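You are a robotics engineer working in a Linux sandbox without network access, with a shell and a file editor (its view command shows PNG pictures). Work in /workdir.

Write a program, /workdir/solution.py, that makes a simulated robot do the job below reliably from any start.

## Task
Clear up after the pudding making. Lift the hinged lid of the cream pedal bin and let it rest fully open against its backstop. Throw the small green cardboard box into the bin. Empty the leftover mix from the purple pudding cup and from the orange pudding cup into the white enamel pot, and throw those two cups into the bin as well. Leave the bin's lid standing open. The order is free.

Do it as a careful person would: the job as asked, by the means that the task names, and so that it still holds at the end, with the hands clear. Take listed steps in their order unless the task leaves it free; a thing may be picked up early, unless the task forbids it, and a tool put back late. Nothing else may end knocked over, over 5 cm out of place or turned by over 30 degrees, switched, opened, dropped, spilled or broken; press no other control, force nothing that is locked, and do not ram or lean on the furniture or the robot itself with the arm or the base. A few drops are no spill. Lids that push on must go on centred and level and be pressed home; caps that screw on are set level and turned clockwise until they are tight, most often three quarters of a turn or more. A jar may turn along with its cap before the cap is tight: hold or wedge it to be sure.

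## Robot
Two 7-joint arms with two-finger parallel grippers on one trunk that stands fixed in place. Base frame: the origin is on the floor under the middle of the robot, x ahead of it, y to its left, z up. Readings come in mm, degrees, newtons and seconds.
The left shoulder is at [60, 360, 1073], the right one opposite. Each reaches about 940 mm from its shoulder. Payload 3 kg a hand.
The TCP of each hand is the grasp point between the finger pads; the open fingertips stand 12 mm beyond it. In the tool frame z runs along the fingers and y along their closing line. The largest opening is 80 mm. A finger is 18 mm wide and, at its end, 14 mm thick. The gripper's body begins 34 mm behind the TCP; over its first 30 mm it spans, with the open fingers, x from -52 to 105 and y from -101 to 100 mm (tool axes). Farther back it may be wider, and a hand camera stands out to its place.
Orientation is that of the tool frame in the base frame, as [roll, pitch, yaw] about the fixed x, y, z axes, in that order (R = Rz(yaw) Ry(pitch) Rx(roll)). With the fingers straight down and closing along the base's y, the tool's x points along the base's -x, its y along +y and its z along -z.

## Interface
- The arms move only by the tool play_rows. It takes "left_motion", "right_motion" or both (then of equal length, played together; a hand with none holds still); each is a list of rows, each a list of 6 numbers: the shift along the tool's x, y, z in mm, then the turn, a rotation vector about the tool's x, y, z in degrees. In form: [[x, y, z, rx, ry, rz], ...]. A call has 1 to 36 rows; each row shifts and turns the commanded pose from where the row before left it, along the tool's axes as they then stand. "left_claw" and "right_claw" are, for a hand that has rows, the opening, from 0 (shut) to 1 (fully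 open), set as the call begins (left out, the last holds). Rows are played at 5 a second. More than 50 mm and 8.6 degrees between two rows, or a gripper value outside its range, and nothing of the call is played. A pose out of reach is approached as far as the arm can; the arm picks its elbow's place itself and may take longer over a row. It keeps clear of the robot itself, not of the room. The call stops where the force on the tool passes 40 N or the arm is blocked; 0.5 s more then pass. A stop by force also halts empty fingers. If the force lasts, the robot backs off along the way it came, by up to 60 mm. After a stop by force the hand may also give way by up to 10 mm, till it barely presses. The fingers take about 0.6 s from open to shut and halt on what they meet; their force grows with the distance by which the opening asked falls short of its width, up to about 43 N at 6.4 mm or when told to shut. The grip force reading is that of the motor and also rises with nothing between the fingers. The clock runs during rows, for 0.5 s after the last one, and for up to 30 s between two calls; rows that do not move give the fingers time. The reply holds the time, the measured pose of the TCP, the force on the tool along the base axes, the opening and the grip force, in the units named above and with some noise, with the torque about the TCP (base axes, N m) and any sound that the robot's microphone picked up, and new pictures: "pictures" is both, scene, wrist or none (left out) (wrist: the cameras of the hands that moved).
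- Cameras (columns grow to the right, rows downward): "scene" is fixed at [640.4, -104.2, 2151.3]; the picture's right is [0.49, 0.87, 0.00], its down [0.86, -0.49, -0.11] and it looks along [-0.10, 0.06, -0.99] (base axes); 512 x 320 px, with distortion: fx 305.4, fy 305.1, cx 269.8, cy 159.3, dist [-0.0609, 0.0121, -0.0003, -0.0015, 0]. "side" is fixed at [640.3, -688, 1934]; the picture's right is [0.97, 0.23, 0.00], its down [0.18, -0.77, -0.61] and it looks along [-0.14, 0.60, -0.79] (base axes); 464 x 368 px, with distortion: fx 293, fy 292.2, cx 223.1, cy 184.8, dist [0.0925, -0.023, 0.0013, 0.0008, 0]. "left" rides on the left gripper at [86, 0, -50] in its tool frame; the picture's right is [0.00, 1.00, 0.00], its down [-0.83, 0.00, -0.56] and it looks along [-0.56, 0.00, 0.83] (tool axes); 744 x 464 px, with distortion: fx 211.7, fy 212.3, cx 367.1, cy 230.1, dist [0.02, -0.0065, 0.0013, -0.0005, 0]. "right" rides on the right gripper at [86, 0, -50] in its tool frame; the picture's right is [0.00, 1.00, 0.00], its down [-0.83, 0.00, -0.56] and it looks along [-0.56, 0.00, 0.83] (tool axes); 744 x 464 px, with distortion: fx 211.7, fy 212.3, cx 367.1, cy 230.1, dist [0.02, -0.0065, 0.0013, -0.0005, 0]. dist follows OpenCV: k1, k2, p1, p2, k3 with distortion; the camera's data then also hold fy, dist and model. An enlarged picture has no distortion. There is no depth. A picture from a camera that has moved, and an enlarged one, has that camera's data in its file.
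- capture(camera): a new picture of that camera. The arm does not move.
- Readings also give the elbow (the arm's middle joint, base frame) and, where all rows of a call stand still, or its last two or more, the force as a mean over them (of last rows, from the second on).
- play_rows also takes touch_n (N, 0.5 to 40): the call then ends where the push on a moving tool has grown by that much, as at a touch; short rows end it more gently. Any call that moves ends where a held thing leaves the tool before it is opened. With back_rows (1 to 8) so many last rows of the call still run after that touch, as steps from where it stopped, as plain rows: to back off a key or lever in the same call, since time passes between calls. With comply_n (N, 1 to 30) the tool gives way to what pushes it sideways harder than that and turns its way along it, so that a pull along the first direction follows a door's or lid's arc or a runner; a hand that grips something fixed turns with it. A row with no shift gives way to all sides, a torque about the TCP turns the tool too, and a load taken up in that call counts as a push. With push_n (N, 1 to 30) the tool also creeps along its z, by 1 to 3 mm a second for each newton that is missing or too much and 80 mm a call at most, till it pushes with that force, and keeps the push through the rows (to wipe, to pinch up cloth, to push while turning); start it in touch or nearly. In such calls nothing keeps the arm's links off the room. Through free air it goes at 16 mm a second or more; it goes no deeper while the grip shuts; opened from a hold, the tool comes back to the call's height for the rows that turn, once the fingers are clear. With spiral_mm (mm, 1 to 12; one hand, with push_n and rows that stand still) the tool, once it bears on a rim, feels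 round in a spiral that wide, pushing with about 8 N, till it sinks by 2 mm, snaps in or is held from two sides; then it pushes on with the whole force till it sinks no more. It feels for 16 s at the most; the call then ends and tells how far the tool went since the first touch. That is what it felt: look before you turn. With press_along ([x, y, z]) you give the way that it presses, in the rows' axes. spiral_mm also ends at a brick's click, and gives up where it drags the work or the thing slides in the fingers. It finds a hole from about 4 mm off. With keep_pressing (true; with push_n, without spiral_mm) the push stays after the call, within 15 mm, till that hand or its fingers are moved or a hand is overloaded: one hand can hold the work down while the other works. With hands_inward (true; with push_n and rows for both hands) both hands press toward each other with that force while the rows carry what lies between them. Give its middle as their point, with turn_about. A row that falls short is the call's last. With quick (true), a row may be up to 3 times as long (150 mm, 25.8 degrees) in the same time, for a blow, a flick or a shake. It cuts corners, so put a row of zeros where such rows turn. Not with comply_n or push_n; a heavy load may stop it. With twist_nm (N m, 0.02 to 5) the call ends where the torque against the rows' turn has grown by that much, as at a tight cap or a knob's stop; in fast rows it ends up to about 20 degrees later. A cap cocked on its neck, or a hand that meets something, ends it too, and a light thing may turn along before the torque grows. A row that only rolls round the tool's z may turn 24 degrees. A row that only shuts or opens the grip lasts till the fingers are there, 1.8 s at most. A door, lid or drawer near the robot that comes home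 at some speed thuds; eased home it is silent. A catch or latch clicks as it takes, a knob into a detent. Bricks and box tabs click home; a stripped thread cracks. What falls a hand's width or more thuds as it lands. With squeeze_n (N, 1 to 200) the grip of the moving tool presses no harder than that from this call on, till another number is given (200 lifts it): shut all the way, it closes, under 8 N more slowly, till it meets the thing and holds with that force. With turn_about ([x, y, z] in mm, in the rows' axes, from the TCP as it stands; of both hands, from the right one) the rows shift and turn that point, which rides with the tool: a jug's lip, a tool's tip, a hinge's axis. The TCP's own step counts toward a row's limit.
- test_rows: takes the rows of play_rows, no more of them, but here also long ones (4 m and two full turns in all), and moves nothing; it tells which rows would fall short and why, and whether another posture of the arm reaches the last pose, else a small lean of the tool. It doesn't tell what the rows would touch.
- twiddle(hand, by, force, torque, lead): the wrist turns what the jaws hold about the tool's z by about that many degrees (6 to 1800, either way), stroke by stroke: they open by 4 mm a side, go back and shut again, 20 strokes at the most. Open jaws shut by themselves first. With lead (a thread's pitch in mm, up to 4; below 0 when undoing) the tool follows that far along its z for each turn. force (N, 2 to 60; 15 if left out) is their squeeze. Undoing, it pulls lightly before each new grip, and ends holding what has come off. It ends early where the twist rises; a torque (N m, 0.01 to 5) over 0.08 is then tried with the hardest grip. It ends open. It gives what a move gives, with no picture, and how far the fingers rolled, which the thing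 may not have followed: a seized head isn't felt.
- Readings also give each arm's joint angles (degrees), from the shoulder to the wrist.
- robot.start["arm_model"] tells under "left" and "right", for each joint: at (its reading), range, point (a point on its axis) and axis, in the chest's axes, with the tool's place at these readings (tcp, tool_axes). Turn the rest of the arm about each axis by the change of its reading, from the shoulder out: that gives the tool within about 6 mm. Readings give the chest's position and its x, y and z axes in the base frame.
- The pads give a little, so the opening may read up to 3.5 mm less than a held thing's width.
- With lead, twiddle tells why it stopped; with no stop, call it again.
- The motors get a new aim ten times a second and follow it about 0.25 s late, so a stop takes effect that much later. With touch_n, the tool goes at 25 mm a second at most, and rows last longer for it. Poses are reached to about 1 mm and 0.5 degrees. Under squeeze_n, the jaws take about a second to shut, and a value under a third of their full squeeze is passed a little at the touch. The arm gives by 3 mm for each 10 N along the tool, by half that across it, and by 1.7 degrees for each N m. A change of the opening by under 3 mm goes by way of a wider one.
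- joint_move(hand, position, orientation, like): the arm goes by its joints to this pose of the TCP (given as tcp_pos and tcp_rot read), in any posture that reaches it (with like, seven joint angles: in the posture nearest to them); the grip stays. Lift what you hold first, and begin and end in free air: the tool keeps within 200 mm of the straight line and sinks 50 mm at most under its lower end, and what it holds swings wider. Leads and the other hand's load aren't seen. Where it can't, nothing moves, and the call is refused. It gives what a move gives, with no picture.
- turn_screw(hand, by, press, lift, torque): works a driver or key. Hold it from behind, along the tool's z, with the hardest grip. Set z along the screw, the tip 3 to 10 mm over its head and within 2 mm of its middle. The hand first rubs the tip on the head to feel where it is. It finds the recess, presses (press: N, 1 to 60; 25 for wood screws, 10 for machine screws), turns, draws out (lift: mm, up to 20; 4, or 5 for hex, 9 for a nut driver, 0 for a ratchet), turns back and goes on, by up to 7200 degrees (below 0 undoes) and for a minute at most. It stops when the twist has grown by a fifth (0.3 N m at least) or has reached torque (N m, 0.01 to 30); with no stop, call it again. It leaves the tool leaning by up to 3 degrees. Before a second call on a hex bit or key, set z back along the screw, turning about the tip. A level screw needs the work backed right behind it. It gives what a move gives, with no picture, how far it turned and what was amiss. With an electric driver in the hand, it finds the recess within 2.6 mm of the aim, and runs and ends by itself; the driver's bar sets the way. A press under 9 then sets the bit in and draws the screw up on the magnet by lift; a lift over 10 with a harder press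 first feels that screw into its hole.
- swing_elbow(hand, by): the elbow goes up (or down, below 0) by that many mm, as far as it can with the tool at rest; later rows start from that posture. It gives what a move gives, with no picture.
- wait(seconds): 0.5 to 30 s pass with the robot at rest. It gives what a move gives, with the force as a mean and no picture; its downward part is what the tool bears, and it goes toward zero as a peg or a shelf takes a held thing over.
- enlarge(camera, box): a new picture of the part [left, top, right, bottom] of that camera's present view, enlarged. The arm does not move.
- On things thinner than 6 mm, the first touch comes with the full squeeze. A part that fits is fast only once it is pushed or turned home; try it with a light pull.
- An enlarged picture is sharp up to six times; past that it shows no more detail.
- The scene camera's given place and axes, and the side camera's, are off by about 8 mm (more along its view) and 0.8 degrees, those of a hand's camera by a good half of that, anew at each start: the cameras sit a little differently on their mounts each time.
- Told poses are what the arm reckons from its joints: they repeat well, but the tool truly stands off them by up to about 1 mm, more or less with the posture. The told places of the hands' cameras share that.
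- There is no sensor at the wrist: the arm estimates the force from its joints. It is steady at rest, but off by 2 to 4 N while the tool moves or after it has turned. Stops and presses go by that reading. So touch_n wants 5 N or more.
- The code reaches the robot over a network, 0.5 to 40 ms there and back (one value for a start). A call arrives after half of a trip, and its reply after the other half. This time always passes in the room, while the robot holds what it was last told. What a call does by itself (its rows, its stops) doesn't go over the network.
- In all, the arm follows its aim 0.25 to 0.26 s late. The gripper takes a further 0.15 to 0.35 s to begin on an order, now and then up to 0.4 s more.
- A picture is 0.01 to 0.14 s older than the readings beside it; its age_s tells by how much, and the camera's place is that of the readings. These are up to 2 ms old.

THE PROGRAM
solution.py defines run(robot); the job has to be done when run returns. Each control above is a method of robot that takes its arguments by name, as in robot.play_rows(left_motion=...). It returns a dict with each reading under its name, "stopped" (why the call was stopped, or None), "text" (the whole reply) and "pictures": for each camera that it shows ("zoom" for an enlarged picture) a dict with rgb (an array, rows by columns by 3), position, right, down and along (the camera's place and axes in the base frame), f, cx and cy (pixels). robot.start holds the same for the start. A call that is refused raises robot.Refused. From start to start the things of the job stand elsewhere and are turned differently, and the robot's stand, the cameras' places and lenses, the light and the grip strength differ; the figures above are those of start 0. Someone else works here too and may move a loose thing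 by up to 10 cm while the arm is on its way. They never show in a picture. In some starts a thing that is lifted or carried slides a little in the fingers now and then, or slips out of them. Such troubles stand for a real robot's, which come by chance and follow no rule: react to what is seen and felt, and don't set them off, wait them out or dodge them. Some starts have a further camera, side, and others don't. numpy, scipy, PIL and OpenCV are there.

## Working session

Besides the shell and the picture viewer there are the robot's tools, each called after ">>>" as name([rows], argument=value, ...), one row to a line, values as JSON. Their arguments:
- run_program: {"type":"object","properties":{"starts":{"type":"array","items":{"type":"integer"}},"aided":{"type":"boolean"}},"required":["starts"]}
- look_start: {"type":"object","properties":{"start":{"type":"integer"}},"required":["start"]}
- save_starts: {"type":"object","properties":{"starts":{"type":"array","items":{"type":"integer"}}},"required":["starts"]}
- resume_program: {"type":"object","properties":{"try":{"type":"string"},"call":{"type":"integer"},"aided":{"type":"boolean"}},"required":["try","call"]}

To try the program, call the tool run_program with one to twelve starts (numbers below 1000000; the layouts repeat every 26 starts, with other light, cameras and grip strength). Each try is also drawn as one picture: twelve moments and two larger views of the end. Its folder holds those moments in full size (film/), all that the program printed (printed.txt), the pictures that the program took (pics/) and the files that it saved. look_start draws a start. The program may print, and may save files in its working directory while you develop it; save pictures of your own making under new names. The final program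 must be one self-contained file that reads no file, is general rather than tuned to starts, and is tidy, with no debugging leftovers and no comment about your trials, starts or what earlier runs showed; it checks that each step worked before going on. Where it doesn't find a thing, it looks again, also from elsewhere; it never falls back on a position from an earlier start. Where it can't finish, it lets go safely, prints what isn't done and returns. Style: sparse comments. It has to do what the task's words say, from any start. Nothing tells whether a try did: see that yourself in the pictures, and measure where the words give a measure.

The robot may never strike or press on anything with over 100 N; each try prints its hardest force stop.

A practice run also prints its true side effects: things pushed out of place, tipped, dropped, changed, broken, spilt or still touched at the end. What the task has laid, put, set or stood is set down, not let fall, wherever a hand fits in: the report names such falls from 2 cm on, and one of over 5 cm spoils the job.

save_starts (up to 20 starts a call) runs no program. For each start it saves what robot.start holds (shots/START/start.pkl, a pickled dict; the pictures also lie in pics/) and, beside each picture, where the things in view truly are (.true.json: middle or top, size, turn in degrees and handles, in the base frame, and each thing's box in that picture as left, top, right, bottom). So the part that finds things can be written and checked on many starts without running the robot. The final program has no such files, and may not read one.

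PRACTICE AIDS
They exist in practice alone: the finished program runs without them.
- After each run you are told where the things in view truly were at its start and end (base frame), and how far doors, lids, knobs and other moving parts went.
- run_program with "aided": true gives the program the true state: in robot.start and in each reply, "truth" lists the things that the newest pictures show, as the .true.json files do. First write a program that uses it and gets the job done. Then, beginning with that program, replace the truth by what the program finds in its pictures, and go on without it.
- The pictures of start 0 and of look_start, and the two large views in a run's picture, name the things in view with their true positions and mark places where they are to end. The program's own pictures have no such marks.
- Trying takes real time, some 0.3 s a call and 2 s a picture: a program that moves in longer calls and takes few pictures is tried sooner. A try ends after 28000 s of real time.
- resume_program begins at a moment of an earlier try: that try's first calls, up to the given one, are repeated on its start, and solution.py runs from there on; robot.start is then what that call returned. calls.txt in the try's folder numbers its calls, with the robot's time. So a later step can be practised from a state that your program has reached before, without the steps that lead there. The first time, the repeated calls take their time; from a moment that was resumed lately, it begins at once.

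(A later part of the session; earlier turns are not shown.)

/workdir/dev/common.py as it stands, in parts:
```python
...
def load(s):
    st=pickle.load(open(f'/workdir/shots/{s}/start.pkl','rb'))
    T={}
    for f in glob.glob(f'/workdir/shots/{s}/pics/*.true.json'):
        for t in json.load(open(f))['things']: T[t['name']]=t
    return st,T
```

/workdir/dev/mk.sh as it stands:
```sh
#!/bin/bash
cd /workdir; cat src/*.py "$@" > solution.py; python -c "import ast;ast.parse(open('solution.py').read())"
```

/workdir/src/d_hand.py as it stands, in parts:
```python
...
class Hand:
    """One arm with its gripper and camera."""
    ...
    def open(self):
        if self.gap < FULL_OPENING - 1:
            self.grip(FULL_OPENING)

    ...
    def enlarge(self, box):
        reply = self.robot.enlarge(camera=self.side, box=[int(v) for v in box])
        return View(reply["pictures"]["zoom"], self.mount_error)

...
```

>>> run_program(starts=[41015,41016,41017,41018,41019,41020,41021,41022])

```text
start 41015: the program ran to its end; ended at 240 s after 141 calls; force stops 0; side effects: none; picture: runs/034_start41015/film.png
truly, at the start (base frame, mm): pedal bin lid middle [607.0, 208.0, 1123.0], turned to -0.0 degrees (shut 0.0, open 94.0); empty agar box middle [557.0, -145.0, 797.0], turned 74.0 degrees; pedal bin middle [608.0, 207.0, 932.0], turned -143.0 degrees; purple pudding cup middle [520.0, -382.0, 783.0], turned -82.0 degrees; enamel pot middle [737.0, -172.0, 806.0], turned 86.0 degrees; orange pudding cup middle [505.0, -55.0, 783.0], turned 9.0 degrees
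truly, at the end (base frame, mm): pedal bin lid middle [699.0, 89.0, 1234.0], turned to 94.0 degrees (shut 0.0, open 94.0); empty agar box middle [627.0, 213.0, 802.0], turned 114.0 degrees; pedal bin middle [607.0, 205.0, 932.0], turned -142.0 degrees; purple pudding cup middle [590.0, 265.0, 807.0], turned 33.0 degrees; enamel pot middle [737.0, -172.0, 806.0], turned 86.0 degrees; orange pudding cup middle [621.0, 133.0, 807.0], turned 9.0 degrees
truly, parts that move: pedal bin lid turns from 0 (shut) to 94 (open) degrees: -0 at the start, -0 to 94 on the way, 94 at the end; pedal turns from 0 (shut) to 6 (open) degrees: -0 at the start, -0 to -0 on the way, -0 at the end; agar box flap turns from 0 (shut) to 150 (open) degrees: -0 at the start, -0 to -0 on the way, 0 at the end; gas knob turns from 0 (shut) to 170 (open) degrees: 0 at the start, 0 to 0 on the way, 0 at the end; cartridge cover turns from 0 (shut) to 120 (open) degrees: -0 at the start, -0 to -0 on the way, -0 at the end; cartridge lock slides from 0 (shut) to 10 (open) mm: 0 at the start, 0 to 0 on the way, 0 at the end; agar box flap turns from 0 (shut) to 150 (open) degrees: -0 at the start, -0 to -0 on the way, -0 at the end; agar box flap turns from 0 (shut) to 150 (open) degrees: 0 at the start, 0 to 0 on the way, 0 at the end
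All done.

start 41016: the program ran to its end; ended at 251 s after 142 calls; force stops 0; side effects: none; picture: runs/034_start41016/film.png
truly, at the start (base frame, mm): pedal bin lid middle [582.0, 156.0, 1123.0], turned to -0.0 degrees (shut 0.0, open 94.0); empty agar box middle [568.0, -115.0, 797.0], turned 166.0 degrees; pedal bin middle [582.0, 157.0, 932.0], turned -19.0 degrees; purple pudding cup middle [477.0, -242.0, 783.0], turned -154.0 degrees; enamel pot middle [770.0, -190.0, 806.0], turned -94.0 degrees; orange pudding cup middle [332.0, -191.0, 783.0], turned -3.0 degrees
truly, at the end (base frame, mm): pedal bin lid middle [631.0, 297.0, 1234.0], turned to 94.0 degrees (shut 0.0, open 94.0); empty agar box middle [590.0, 121.0, 799.0], turned 4.0 degrees; pedal bin middle [582.0, 157.0, 932.0], turned -19.0 degrees; purple pudding cup middle [559.0, 191.0, 809.0], turned -5.0 degrees; enamel pot middle [770.0, -190.0, 806.0], turned -94.0 degrees; orange pudding cup middle [647.0, 194.0, 816.0], turned -179.0 degrees
truly, parts that move: pedal bin lid turns from 0 (shut) to 94 (open) degrees: -0 at the start, -0 to 94 on the way, 94 at the end; gas knob turns from 0 (shut) to 170 (open) degrees: 0 at the start, 0 to 0 on the way, 0 at the end; agar box flap turns from 0 (shut) to 150 (open) degrees: -0 at the start, -0 to 90.5 on the way, -0 at the end; pedal turns from 0 (shut) to 6 (open) degrees: -0 at the start, -0 to -0 on the way, -0 at the end; agar box flap turns from 0 (shut) to 150 (open) degrees: -0 at the start, -0 to -0 on the way, -0 at the end; agar box flap turns from 0 (shut) to 150 (open) degrees: -0 at the start, -0 to -0 on the way, -0 at the end; agar box flap turns from 0 (shut) to 150 (open) degrees: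 -0 at the start, -0 to -0 on the way, -0 at the end; cartridge cover turns from 0 (shut) to 120 (open) degrees: -0 at the start, -0 to -0 on the way, -0 at the end
All done.

start 41017: the program ran to its end; ended at 254 s after 141 calls; force stops 0; side effects: none; picture: runs/034_start41017/film.png
truly, at the start (base frame, mm): pedal bin lid middle [572.0, 121.0, 1123.0], turned to -0.0 degrees (shut 0.0, open 94.0); empty agar box middle [547.0, -93.0, 797.0], turned 134.0 degrees; pedal bin middle [572.0, 122.0, 932.0], turned -17.0 degrees; purple pudding cup middle [491.0, -286.0, 783.0], turned 17.0 degrees; enamel pot middle [779.0, -222.0, 806.0], turned 6.0 degrees; orange pudding cup middle [351.0, -323.0, 783.0], turned 35.0 degrees
truly, at the end (base frame, mm): pedal bin lid middle [616.0, 263.0, 1234.0], turned to 94.0 degrees (shut 0.0, open 94.0); empty agar box middle [507.0, 158.0, 799.0], turned -120.0 degrees; pedal bin middle [572.0, 122.0, 932.0], turned -17.0 degrees; purple pudding cup middle [619.0, 63.0, 807.0], turned -29.0 degrees; enamel pot middle [779.0, -222.0, 806.0], turned 6.0 degrees; orange pudding cup middle [568.0, 124.0, 809.0], turned -165.0 degrees
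truly, parts that move: pedal bin lid turns from 0 (shut) to 94 (open) degrees: -0 at the start, -0 to 94 on the way, 94 at the end; gas knob turns from 0 (shut) to 170 (open) degrees: 0 at the start, 0 to 0 on the way, 0 at the end; agar box flap turns from 0 (shut) to 150 (open) degrees: -0 at the start, -0 to 90.5 on the way, -0 at the end; pedal turns from 0 (shut) to 6 (open) degrees: -0 at the start, -0 to -0 on the way, -0 at the end; agar box flap turns from 0 (shut) to 150 (open) degrees: -0 at the start, -0 to -0 on the way, -0 at the end; agar box flap turns from 0 (shut) to 150 (open) degrees: -0 at the start, -0 to -0 on the way, -0 at the end; agar box flap turns from 0 (shut) to 150 (open) degrees: -0 at the start, -0 to -0 on the way, -0 at the end; cartridge cover turns from 0 (shut) to 120 (open) degrees: -0 at the start, -0 to -0 on the way, -0 at the end
All done.

start 41018: the program ran to its end; ended at 244 s after 140 calls; force stops 0; side effects: none; picture: runs/034_start41018/film.png
truly, at the start (base frame, mm): pedal bin lid middle [535.0, 156.0, 1123.0], turned to -0.0 degrees (shut 0.0, open 94.0); empty agar box middle [520.0, -60.0, 797.0], turned -90.0 degrees; pedal bin middle [535.0, 155.0, 932.0], turned -156.0 degrees; purple pudding cup middle [462.0, -331.0, 783.0], turned 180.0 degrees; enamel pot middle [682.0, -189.0, 806.0], turned 178.0 degrees; orange pudding cup middle [337.0, -193.0, 783.0], turned -120.0 degrees
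truly, at the end (base frame, mm): pedal bin lid middle [594.0, 19.0, 1234.0], turned to 94.0 degrees (shut 0.0, open 94.0); empty agar box middle [460.0, 178.0, 799.0], turned -25.0 degrees; pedal bin middle [535.0, 155.0, 932.0], turned -156.0 degrees; purple pudding cup middle [534.0, 121.0, 807.0], turned -1.0 degrees; enamel pot middle [682.0, -189.0, 806.0], turned 178.0 degrees; orange pudding cup middle [607.0, 157.0, 816.0], turned -141.0 degrees
truly, parts that move: pedal bin lid turns from 0 (shut) to 94 (open) degrees: -0 at the start, -0 to 94 on the way, 94 at the end; pedal turns from 0 (shut) to 6 (open) degrees: -0 at the start, -0 to -0 on the way, -0 at the end; gas knob turns from 0 (shut) to 170 (open) degrees: 0 at the start, 0 to 0 on the way, 0 at the end; agar box flap turns from 0 (shut) to 150 (open) degrees: -0 at the start, -0 to 25.2 on the way, 24.6 at the end; cartridge cover turns from 0 (shut) to 120 (open) degrees: -0 at the start, -0 to -0 on the way, -0 at the end; cartridge lock slides from 0 (shut) to 10 (open) mm: 0 at the start, 0 to 0 on the way, 0 at the end; agar box flap turns from 0 (shut) to 150 (open) degrees: 25.2 at the start, 25.2 to 25.2 on the way, 25.2 at the end; agar box flap turns from 0 (shut) to 150 (open) degrees: -0 at the start, -0 to -0 on the way, -0 at the end
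All done.

start 41019: the program ran to its end; ended at 255 s after 142 calls; force stops 0; side effects: none; picture: runs/034_start41019/film.png
truly, at the start (base frame, mm): pedal bin lid middle [629.0, 100.0, 1123.0], turned to -0.0 degrees (shut 0.0, open 94.0); empty agar box middle [552.0, -177.0, 797.0], turned -72.0 degrees; pedal bin middle [630.0, 100.0, 932.0], turned -90.0 degrees; purple pudding cup middle [495.0, -494.0, 783.0], turned -114.0 degrees; enamel pot middle [807.0, -297.0, 806.0], turned 87.0 degrees; orange pudding cup middle [376.0, -65.0, 783.0], turned -29.0 degrees
truly, at the end (base frame, mm): pedal bin lid middle [778.0, 100.0, 1234.0], turned to 94.0 degrees (shut 0.0, open 94.0); empty agar box middle [569.0, 53.0, 799.0], turned 31.0 degrees; pedal bin middle [630.0, 100.0, 932.0], turned -90.0 degrees; purple pudding cup middle [686.0, 143.0, 816.0], turned -55.0 degrees; enamel pot middle [807.0, -297.0, 806.0], turned 87.0 degrees; orange pudding cup middle [679.0, 43.0, 815.0], turned 25.0 degrees
truly, parts that move: pedal bin lid turns from 0 (shut) to 94 (open) degrees: -0 at the start, -0 to 94 on the way, 94 at the end; pedal turns from 0 (shut) to 6 (open) degrees: -0 at the start, -0 to -0 on the way, -0 at the end; gas knob turns from 0 (shut) to 170 (open) degrees: 0 at the start, 0 to 0 on the way, 0 at the end; agar box flap turns from 0 (shut) to 150 (open) degrees: -0 at the start, -0 to 35 on the way, 31.2 at the end; cartridge cover turns from 0 (shut) to 120 (open) degrees: -0 at the start, -0 to -0 on the way, -0 at the end; agar box flap turns from 0 (shut) to 150 (open) degrees: -0 at the start, -0 to -0 on the way, -0 at the end; agar box flap turns from 0 (shut) to 150 (open) degrees: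 35 at the start, 35 to 35 on the way, 35 at the end; agar box flap turns from 0 (shut) to 150 (open) degrees: 32.4 at the start, 32.4 to 32.4 on the way, 32.4 at the end
All done.

start 41020: the program ran to its end; ended at 245 s after 138 calls; force stops 0; side effects: none; picture: runs/034_start41020/film.png
truly, at the start (base frame, mm): pedal bin lid middle [629.0, 250.0, 1123.0], turned to -0.0 degrees (shut 0.0, open 94.0); empty agar box middle [628.0, 6.0, 797.0], turned 107.0 degrees; pedal bin middle [630.0, 250.0, 932.0], turned -90.0 degrees; purple pudding cup middle [522.0, -315.0, 783.0], turned -11.0 degrees; enamel pot middle [843.0, -117.0, 806.0], turned 84.0 degrees; orange pudding cup middle [523.0, -184.0, 783.0], turned -71.0 degrees
truly, at the end (base frame, mm): pedal bin lid middle [778.0, 250.0, 1234.0], turned to 94.0 degrees (shut 0.0, open 94.0); empty agar box middle [592.0, 191.0, 799.0], turned 35.0 degrees; pedal bin middle [630.0, 250.0, 932.0], turned -90.0 degrees; purple pudding cup middle [700.0, 233.0, 815.0], turned -138.0 degrees; enamel pot middle [843.0, -117.0, 806.0], turned 84.0 degrees; orange pudding cup middle [662.0, 316.0, 807.0], turned -162.0 degrees
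truly, parts that move: pedal bin lid turns from 0 (shut) to 94 (open) degrees: -0 at the start, -0 to 94 on the way, 94 at the end; pedal turns from 0 (shut) to 6 (open) degrees: -0 at the start, -0 to -0 on the way, -0 at the end; agar box flap turns from 0 (shut) to 150 (open) degrees: -0 at the start, -0 to 28.6 on the way, 26.4 at the end; gas knob turns from 0 (shut) to 170 (open) degrees: 0 at the start, 0 to 0 on the way, 0 at the end; agar box flap turns from 0 (shut) to 150 (open) degrees: -0 at the start, -0 to -0 on the way, -0 at the end; agar box flap turns from 0 (shut) to 150 (open) degrees: -0 at the start, -0 to -0 on the way, -0 at the end; agar box flap turns from 0 (shut) to 150 (open) degrees: -0 at the start, -0 to -0 on the way, -0 at the end; agar box flap turns from 0 (shut) to 150 (open) degrees: 28.6 at the start, 27.3 to 28.6 on the way, 27.3 at the end
All done.

start 41021: the program ran to its end; ended at 257 s after 144 calls; force stops 0; side effects: none; picture: runs/034_start41021/film.png
truly, at the start (base frame, mm): pedal bin lid middle [610.0, 182.0, 1123.0], turned to -0.0 degrees (shut 0.0, open 94.0); empty agar box middle [610.0, -106.0, 797.0], turned 26.0 degrees; pedal bin middle [610.0, 183.0, 932.0], turned -26.0 degrees; purple pudding cup middle [497.0, -244.0, 783.0], turned 154.0 degrees; enamel pot middle [790.0, -170.0, 806.0], turned 80.0 degrees; orange pudding cup middle [372.0, -171.0, 783.0], turned 122.0 degrees
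truly, at the end (base frame, mm): pedal bin lid middle [675.0, 316.0, 1234.0], turned to 94.0 degrees (shut 0.0, open 94.0); empty agar box middle [562.0, 155.0, 812.0], turned 63.0 degrees; pedal bin middle [610.0, 183.0, 932.0], turned -26.0 degrees; purple pudding cup middle [584.0, 231.0, 815.0], turned -46.0 degrees; enamel pot middle [790.0, -170.0, 806.0], turned 80.0 degrees; orange pudding cup middle [664.0, 226.0, 807.0], turned -9.0 degrees
truly, parts that move: pedal bin lid turns from 0 (shut) to 94 (open) degrees: -0 at the start, -0 to 94 on the way, 94 at the end; agar box flap turns from 0 (shut) to 150 (open) degrees: -0 at the start, -0 to 21.6 on the way, 14.8 at the end; pedal turns from 0 (shut) to 6 (open) degrees: -0 at the start, -0 to -0 on the way, -0 at the end; agar box flap turns from 0 (shut) to 150 (open) degrees: -0 at the start, -0 to -0 on the way, -0 at the end; agar box flap turns from 0 (shut) to 150 (open) degrees: -0 at the start, -0 to -0 on the way, -0 at the end; agar box flap turns from 0 (shut) to 150 (open) degrees: -0 at the start, -0 to -0 on the way, -0 at the end; agar box flap turns from 0 (shut) to 150 (open) degrees: -0 at the start, -0 to -0 on the way, -0 at the end; gas knob turns from 0 (shut) to 170 (open) degrees: 0 at the start, 0 to 0 on the way, 0 at the end
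All done.

start 41022: the program ran to its end; ended at 246 s after 141 calls; force stops 0; side effects: none; picture: runs/034_start41022/film.png
truly, at the start (base frame, mm): pedal bin lid middle [525.0, 204.0, 1123.0], turned to -0.0 degrees (shut 0.0, open 94.0); empty agar box middle [462.0, -81.0, 797.0], turned 142.0 degrees; pedal bin middle [526.0, 204.0, 932.0], turned -67.0 degrees; purple pudding cup middle [391.0, -243.0, 783.0], turned -71.0 degrees; enamel pot middle [687.0, -154.0, 806.0], turned -136.0 degrees; orange pudding cup middle [292.0, -53.0, 783.0], turned -87.0 degrees
truly, at the end (base frame, mm): pedal bin lid middle [662.0, 262.0, 1234.0], turned to 94.0 degrees (shut 0.0, open 94.0); empty agar box middle [583.0, 236.0, 812.0], turned 30.0 degrees; pedal bin middle [526.0, 204.0, 932.0], turned -67.0 degrees; purple pudding cup middle [517.0, 183.0, 807.0], turned 117.0 degrees; enamel pot middle [687.0, -154.0, 806.0], turned -136.0 degrees; orange pudding cup middle [577.0, 143.0, 815.0], turned 39.0 degrees
truly, parts that move: pedal bin lid turns from 0 (shut) to 94 (open) degrees: -0 at the start, -0 to 94 on the way, 94 at the end; pedal turns from 0 (shut) to 6 (open) degrees: -0 at the start, -0 to -0 on the way, -0 at the end; gas knob turns from 0 (shut) to 170 (open) degrees: 0 at the start, 0 to 0 on the way, 0 at the end; agar box flap turns from 0 (shut) to 150 (open) degrees: -0 at the start, -0 to 10.6 on the way, 10.6 at the end; cartridge cover turns from 0 (shut) to 120 (open) degrees: -0 at the start, -0 to -0 on the way, -0 at the end; cartridge lock slides from 0 (shut) to 10 (open) mm: 0 at the start, 0 to 0 on the way, 0 at the end; agar box flap turns from 0 (shut) to 150 (open) degrees: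 -0 at the start, -0 to -0 on the way, -0 at the end; agar box flap turns from 0 (shut) to 150 (open) degrees: 10.6 at the start, 10.6 to 10.6 on the way, 10.6 at the end
All done.
```

```bash
cd /workdir; cat > /tmp/m.py <<'E'
import glob,json,cv2,numpy as np,collections
ims=[]
for d in sorted(glob.glob('runs/03[134]_start*')):
    F=sorted(glob.glob(d+'/pics/*_zoom.json')); J=[json.load(open(f)) for f in F]; K=np.array([[j['f'],j['cx'],j['cy']] for j in J])
    near=lambda k:[i for i in range(len(K)) if np.abs(K[i]-k).max()<9]
    cand=[near(k) for k in K[-8:]]
    g=[c for c in cand if len(c)>=4 and K[c[0]][0]>330][-1]
    g=[i for i in g if J[i]['position'][2]>940]
    assert len(g)==4,(d,g)
    for i in g[1::2]:
        im=cv2.imread(F[i][:-4]+'png'); im=cv2.resize(im[22:442,162:582],(130,130),interpolation=cv2.INTER_AREA); cv2.putText(im,d.split('start')[1],(2,12),0,.4,(0,255,255),1); ims.append(im)
cv2.imwrite('/tmp/a.png',np.vstack([np.hstack(ims[k:k+11]) for k in range(0,44,11)]))
E
python /tmp/m.py; cat runs/03[134]_*/printed.txt | sort | uniq -c
```

```text
     22 All done.Traceback (most recent call last):
  File "/tmp/m.py", line 7, in <module>
    g=[c for c in cand if len(c)>=4 and K[c[0]][0]>330][-1]
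      ~~~~~~~~~~~~~~~~~~~~~~~~~~~~~~~~~~~~~~~~~~~~~~~~~^^^^
IndexError: list index out of range
```

View /tmp/a.png

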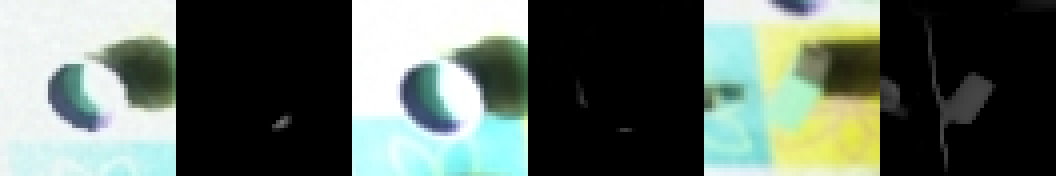

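View /workdir/runs/034_start41021/film.png

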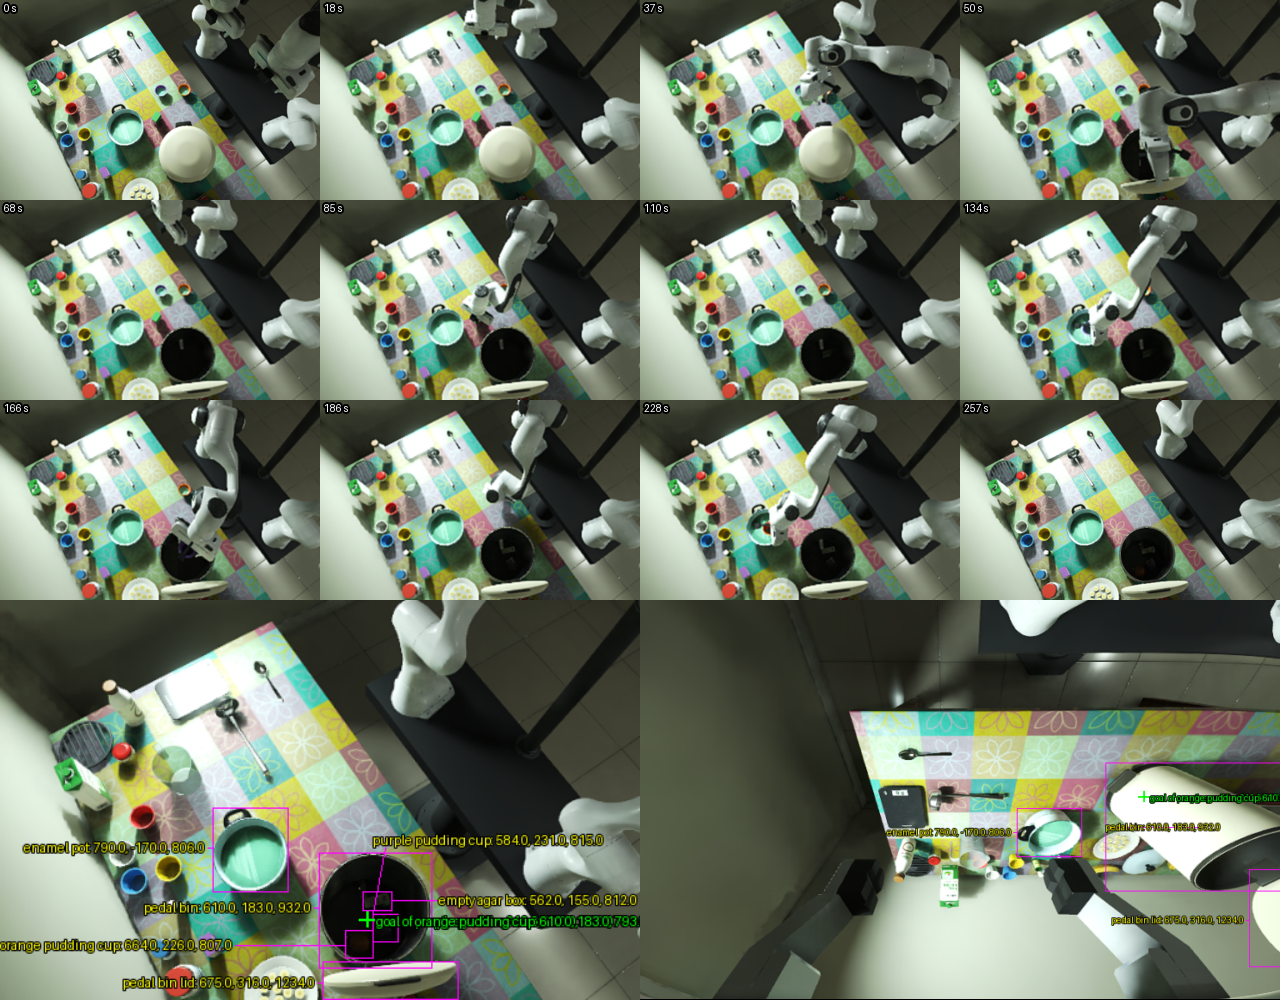

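```bash
cd /workdir; cat > /tmp/m.py <<'E'
import glob,json,cv2,numpy as np
ims=[]
for d in sorted(glob.glob('runs/03[134]_start*')):
    F=sorted(glob.glob(d+'/pics/*_zoom.json')); f=np.array([json.load(open(x))['f'] for x in F])
    T=[float(l.split()[1]) for l in open(d+'/calls.txt') if 'enlarge' in l]; assert len(T)==len(F)
    g=[i for i in range(1,len(F)) if T[i]-T[i-1]>19 and T[i]>100]
    assert len(g)==2,(d,g)
    for i in g:
        im=cv2.imread(F[i][:-4]+'png'); im=cv2.resize(im[22:442,162:582],(130,130),interpolation=cv2.INTER_AREA); cv2.putText(im,d.split('start')[1],(2,12),0,.4,(0,255,255),1); ims.append(im)
cv2.imwrite('/tmp/after_pour.png',np.vstack([np.hstack(ims[k:k+11]) for k in range(0,44,11)]))
E
python /tmp/m.py; cmp solution.py /tmp/sol_v3.py && echo same; grep -c "" solution.py; grep -n "#" solution.py | cut -c1-130; grep -n "print(" solution.py
```

```text
same
1247
29:# Geometry
100:# Planning
102:# Spheres (x, y, z, radius in the tool frame) that cover the hand behind the fingers.
241:# Paths
244:# The tool's pose in the frame of a cup's rim: the pads hold the wall under the flange, and the
245:# hand leans away from the pouring lip, which lies on x.
250:# In a path for picking a thing up, the numbers of the last two poses.
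327:# Pictures
330:# For each colour: the hues over which it fades in and out, and the saturation that the cloth stays under.
452:# Finding things. A spot is (x, y, yaw) on the table; a score rates many spots at once.
643:# The robot
778:# A way for a loose thing to rest on the table: its corners, how far its yaw has to be searched,
779:# and the height and the headings for a grip from above.
812:# The job
814:# Places (x, y for the right arm, z, yaw) from which a hand looks over the table.
1053:            print(f"Trouble: {trouble}")
1247:    print("Not done: " + "; ".join(undone) if undone else "All done.")
```

View /tmp/after_pour.png

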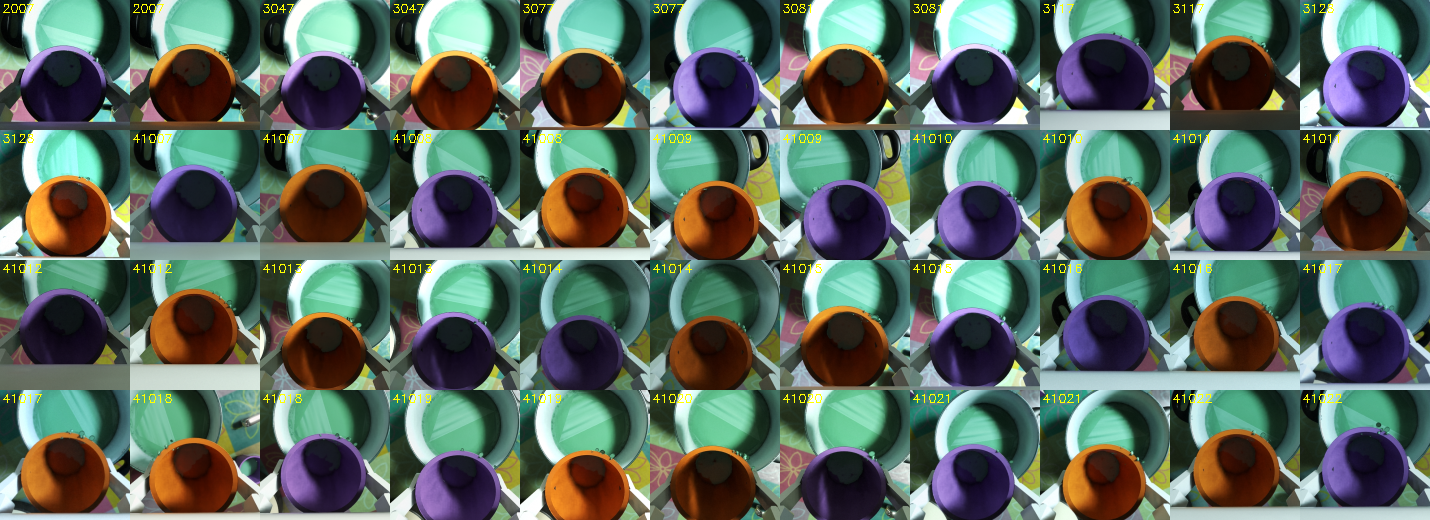

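```bash
cd /workdir; cat > /tmp/m.py <<'E'
import glob,json,cv2,numpy as np
ims=[]
for d,k in (('runs/031_start3081',0),('runs/031_start3081',1),('runs/034_start41020',0),('runs/034_start41015',1)):
    F=sorted(glob.glob(d+'/pics/*_zoom.png'))
    T=[float(l.split()[1]) for l in open(d+'/calls.txt') if 'enlarge' in l]
    i=[i for i in range(1,len(F)) if T[i]-T[i-1]>19 and T[i]>100][k]
    ims.append(np.vstack([(255*(cv2.imread(F[j])[120:420,212:532]/255)**.55).astype(np.uint8) for j in (i-2,i)]))
cv2.imwrite('/tmp/film_close.png',np.hstack(ims))
E
python /tmp/m.py
```

```text
(no output)
```

View /tmp/film_close.png

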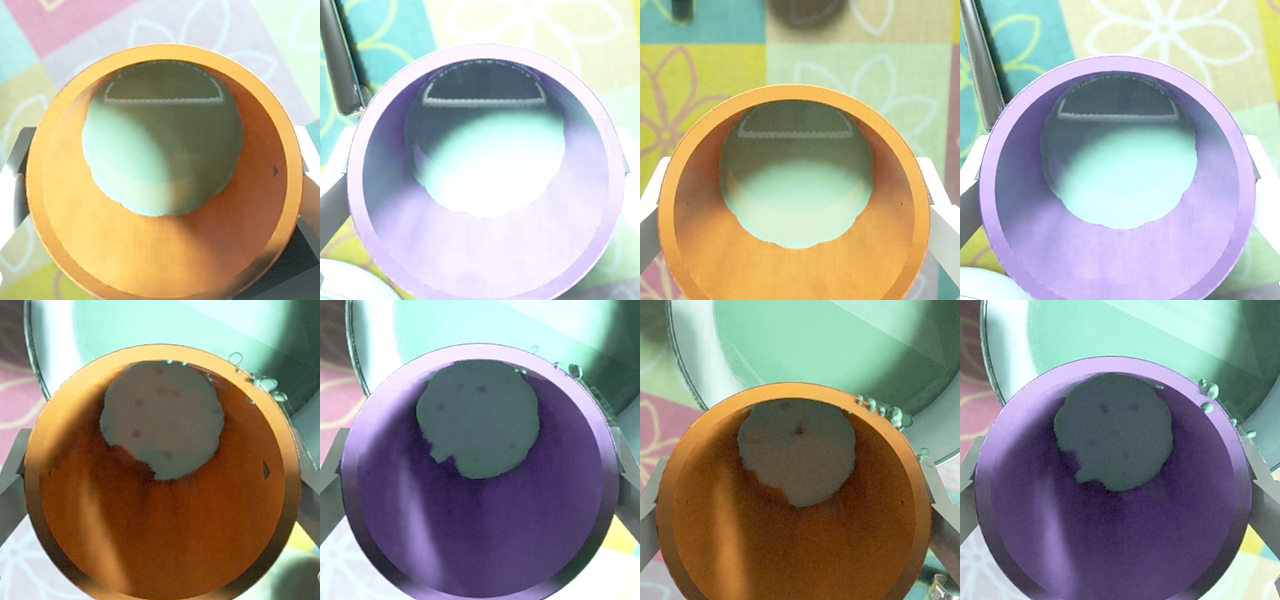

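```bash
cd /workdir; sed -n '84,97p' runs/031_start3081/calls.txt | cut -c1-60 | tr '\n' ';'; cat > dev/g3.py <<'E'


def run(robot):
    h = Hand.__new__(Hand); h.robot = robot
    for k in range(5):
        robot.enlarge(camera='right', box=[225, 150, 515, 330]); robot.wait(seconds=6)
E
dev/mk.sh dev/g3.py
```

```text
84 114.9 s wait;85 116.8 s play_rows;86 116.8 s enlarge;87 121.1 s play_rows;88 121.1 s enlarge;89 125.0 s play_rows;90 132.8 s play_rows;91 140.5 s play_rows;92 145.6 s play_rows;93 145.7 s enlarge;94 152.8 s play_rows;95 152.9 s enlarge;96 154.4 s play_rows;97 156.1 s play_rows;
```

```bash
cd /workdir && cat dev/g3.py && cat dev/mk.sh && ls -la /tmp/sol_v3.py solution.py && ls
```

```text
def run(robot):
    h = Hand.__new__(Hand); h.robot = robot
    for k in range(5):
        robot.enlarge(camera='right', box=[225, 150, 515, 330]); robot.wait(seconds=6)
#!/bin/bash
cd /workdir; cat src/*.py "$@" > solution.py; python -c "import ast;ast.parse(open('solution.py').read())"
-rw-r--r-- 1 agent agent 57669 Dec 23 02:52 /tmp/sol_v3.py
-rw-r--r-- 1 agent agent 57841 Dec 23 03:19 solution.py
dev
pics
runs
shots
solution.py
src
start0
```

>>> resume_program(try="031_start3081", call=91)

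```text
start 3081: the program ran to its end; ended at 173 s after 10 calls; force stops 0; side effects: pudding cup2 is still touched; picture: runs/035_start3081/film.png
truly, at the start (base frame, mm): pedal bin lid middle [607.0, 208.0, 1123.0], turned to -0.0 degrees (shut 0.0, open 94.0); empty agar box middle [557.0, -145.0, 797.0], turned 74.0 degrees; pedal bin middle [608.0, 207.0, 932.0], turned -143.0 degrees; purple pudding cup middle [520.0, -382.0, 783.0], turned -82.0 degrees; enamel pot middle [737.0, -172.0, 806.0], turned 86.0 degrees; orange pudding cup middle [505.0, -55.0, 783.0], turned 9.0 degrees
truly, at the end (base frame, mm): pedal bin lid middle [698.0, 89.0, 1234.0], turned to 94.0 degrees (shut 0.0, open 94.0); empty agar box middle [539.0, 189.0, 799.0], turned 110.0 degrees; pedal bin middle [608.0, 207.0, 932.0], turned -142.0 degrees; purple pudding cup middle [520.0, -382.0, 783.0], turned -82.0 degrees; enamel pot middle [737.0, -172.0, 806.0], turned 86.0 degrees; orange pudding cup middle [732.0, -123.0, 959.0], turned 18.0 degrees; lid middle [1050.0, -135.0, 846.0], turned -78.0 degrees; agar box flap middle [1015.0, 10.0, 835.0], turned to -0.0 degrees (shut 0.0, open 150.0); pandan essence bottle middle [1050.0, -135.0, 805.0], turned -78.0 degrees; box of agar powder middle [1018.0, 10.0, 797.0], turned -90.0 degrees; yellow pudding cup middle [1022.0, -250.0, 783.0], turned -90.0 degrees; banana slice middle [885.0, 186.0, 768.0], turned 137.0 degrees; banana slice middle [918.0, 174.0, 768.0], turned 96.0 degrees; measuring jug middle [862.0, -505.0, 832.0], turned -80.0 degrees; agar box flap middle [504.0, 176.0, 802.0], turned to 0.0 degrees (shut 0.0, open 150.0); banana slice middle [868.0, 216.0, 768.0], turned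 148.0 degrees
truly, parts that move: pedal bin lid turns from 0 (shut) to 94 (open) degrees: -0 at the start, -0 to 94 on the way, 94 at the end; pedal turns from 0 (shut) to 6 (open) degrees: -0 at the start, -0 to -0 on the way, -0 at the end; agar box flap turns from 0 (shut) to 150 (open) degrees: -0 at the start, -0 to -0 on the way, 0 at the end; gas knob turns from 0 (shut) to 170 (open) degrees: 0 at the start, 0 to 0 on the way, 0 at the end; cartridge cover turns from 0 (shut) to 120 (open) degrees: -0 at the start, -0 to -0 on the way, -0 at the end; cartridge lock slides from 0 (shut) to 10 (open) mm: 0 at the start, 0 to 0 on the way, 0 at the end; agar box flap turns from 0 (shut) to 150 (open) degrees: -0 at the start, -0 to -0 on the way, -0 at the end; agar box flap turns from 0 (shut) to 150 (open) degrees: 0 at the start, 0 to 0 on the way, 0 at the end
```

```bash
cd /workdir && ls runs/035_start3081/pics && python - <<'E'
import glob
from PIL import Image
fs=sorted(glob.glob('runs/035_start3081/pics/*zoom*.png'))[-5:]
ims=[Image.open(f).convert('RGB') for f in fs]
print([i.size for i in ims])
w,h=ims[0].size
s=640/w
ims=[i.resize((640,int(h*s))) for i in ims]
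W=Image.new('RGB',(640*3,ims[0].size[1]*2))
for k,i in enumerate(ims): W.paste(i,((k%3)*640,(k//3)*ims[0].size[1]))
W.save('/tmp/m.png')
E
dev/mk.sh; cmp solution.py /tmp/sol_v3.py && echo same
```

```text
113_zoom.json
113_zoom.png
115_zoom.json
115_zoom.png
118_zoom.json
118_zoom.png
120_zoom.json
120_zoom.png
123_zoom.json
123_zoom.png
[(744, 462), (744, 462), (744, 462), (744, 462), (744, 462)]
same
```

View /tmp/m.png

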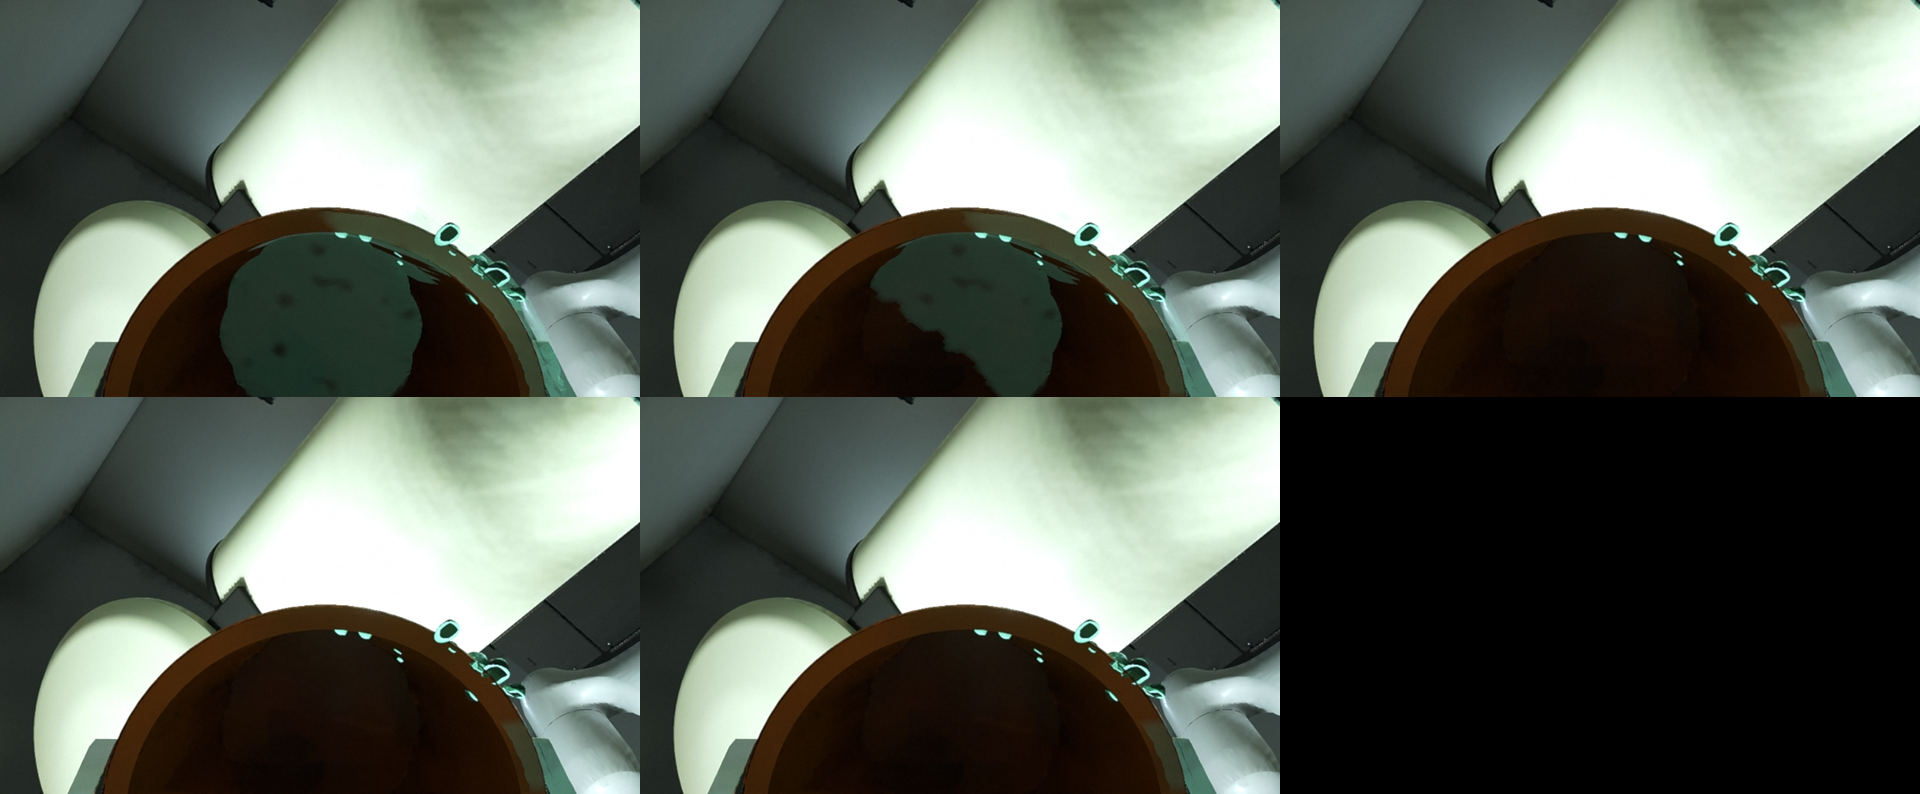

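```bash
cd /workdir && dev/mk.sh dev/g3.py && grep -n "rest" src/g_act.py && sed -n '/def empty/,/^    def [a-z_]*(self.*$/p' src/g_act.py | head -90
```

```text
52:            hand.follow(path[-3:-2], mm=5, rest=2)
80:        return name in self.to_empty and self.places[name].rest is UPRIGHT_CUP
134:            hand.follow(pour[5:], degrees=2.2, rest=35)
    def empty(self, name):
        grip, before = self.inspect_cup(name)
        hand, path = self.hand, best_of(self.pours_from_here(grip), "the pot").path
        carry, pour = path[:1 - len(POUR_TILTS)], path[-len(POUR_TILTS):]
        with hand.along([hand.aim, *path]):
            hand.follow(carry, mm=22, degrees=5)
            self.check_hold(name)
            self.confirm("pot", self.pot, pot_score)
            hand.follow(pour[1:5], mm=15, degrees=5)
            hand.follow(pour[5:], degrees=2.2, rest=35)
            self.pours_made[name] += 1
            hand.follow(pour[-2::-1])
        grip, after = self.inspect_cup(name)
        tipped_enough = (pour[-1] @ np.linalg.inv(grip))[2, 2] < 0
        if not tipped_enough or (after < before + 0.08 and self.pours_made[name] < 2):
            raise Trouble(f"some mix may be left in the {name}")
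        self.to_empty.remove(name)

    def throw(self, name):
```

>>> resume_program(try="031_start3081", call=92)

```text
start 3081: the program ran to its end; ended at 179 s after 10 calls; force stops 0; side effects: pudding cup2 is still touched; picture: runs/036_start3081/film.png
truly, at the start (base frame, mm): pedal bin lid middle [607.0, 208.0, 1123.0], turned to -0.0 degrees (shut 0.0, open 94.0); empty agar box middle [557.0, -145.0, 797.0], turned 74.0 degrees; pedal bin middle [608.0, 207.0, 932.0], turned -143.0 degrees; purple pudding cup middle [520.0, -382.0, 783.0], turned -82.0 degrees; enamel pot middle [737.0, -172.0, 806.0], turned 86.0 degrees; orange pudding cup middle [505.0, -55.0, 783.0], turned 9.0 degrees
truly, at the end (base frame, mm): pedal bin lid middle [698.0, 89.0, 1234.0], turned to 94.0 degrees (shut 0.0, open 94.0); empty agar box middle [539.0, 189.0, 799.0], turned 110.0 degrees; pedal bin middle [608.0, 207.0, 932.0], turned -142.0 degrees; purple pudding cup middle [520.0, -382.0, 783.0], turned -82.0 degrees; enamel pot middle [737.0, -172.0, 806.0], turned 86.0 degrees; orange pudding cup middle [692.0, -126.0, 912.0], turned 57.0 degrees; agar box flap middle [1015.0, 10.0, 835.0], turned to -0.0 degrees (shut 0.0, open 150.0); lid middle [1050.0, -135.0, 846.0], turned -78.0 degrees; box of agar powder middle [1018.0, 10.0, 797.0], turned -90.0 degrees; pandan essence bottle middle [1050.0, -135.0, 805.0], turned -78.0 degrees; yellow pudding cup middle [1022.0, -250.0, 783.0], turned -90.0 degrees; banana slice middle [885.0, 186.0, 768.0], turned 137.0 degrees; banana slice middle [918.0, 174.0, 768.0], turned 96.0 degrees; banana slice middle [868.0, 216.0, 768.0], turned 148.0 degrees; measuring jug middle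 [862.0, -505.0, 832.0], turned -80.0 degrees; banana slice middle [921.0, 207.0, 768.0], turned -162.0 degrees
truly, parts that move: pedal bin lid turns from 0 (shut) to 94 (open) degrees: -0 at the start, -0 to 94 on the way, 94 at the end; agar box flap turns from 0 (shut) to 150 (open) degrees: -0 at the start, -0 to -0 on the way, -0 at the end
```

```bash
cd /workdir && python - <<'E'
import glob
from PIL import Image
fs=sorted(glob.glob('runs/036_start3081/pics/*zoom*.png'))[-5:]
ims=[Image.open(f).convert('RGB') for f in fs]
w,h=ims[0].size
s=640/w
ims=[i.resize((640,int(h*s))) for i in ims]
W=Image.new('RGB',(640*3,ims[0].size[1]*2))
for k,i in enumerate(ims): W.paste(i,((k%3)*640,(k//3)*ims[0].size[1]))
W.save('/tmp/m.png')
E
dev/mk.sh; cmp solution.py /tmp/sol_v3.py && echo same; grep -n "POUR_TILTS" src/*.py; sed -n '/def follow/,/^    def [a-z_]*(self.*$/p' src/*.py
```

```text
same
src/c_paths.py:11:POUR_TILTS = (0, 9, 18, 27, 36, 48, 60, 72, 84, 96, 106)
src/c_paths.py:42:    for tilt in POUR_TILTS:
src/g_act.py:128:        carry, pour = path[:1 - len(POUR_TILTS)], path[-len(POUR_TILTS):]
    def follow(self, path, mm=35.0, degrees=7.0, rest=0, **options):
        """Move through the poses in rows no longer than given, then stand still for some rows."""
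        poses = refine(self.aim, path, mm, degrees)
        poses += [poses[-1] if poses else self.aim] * rest
        for k in range(0, len(poses), 36):
            part = poses[k:k + 36]
            self.play(part, **options)
            self.check_arrival(part[-1])

    @contextmanager
    def along(self, path):
```

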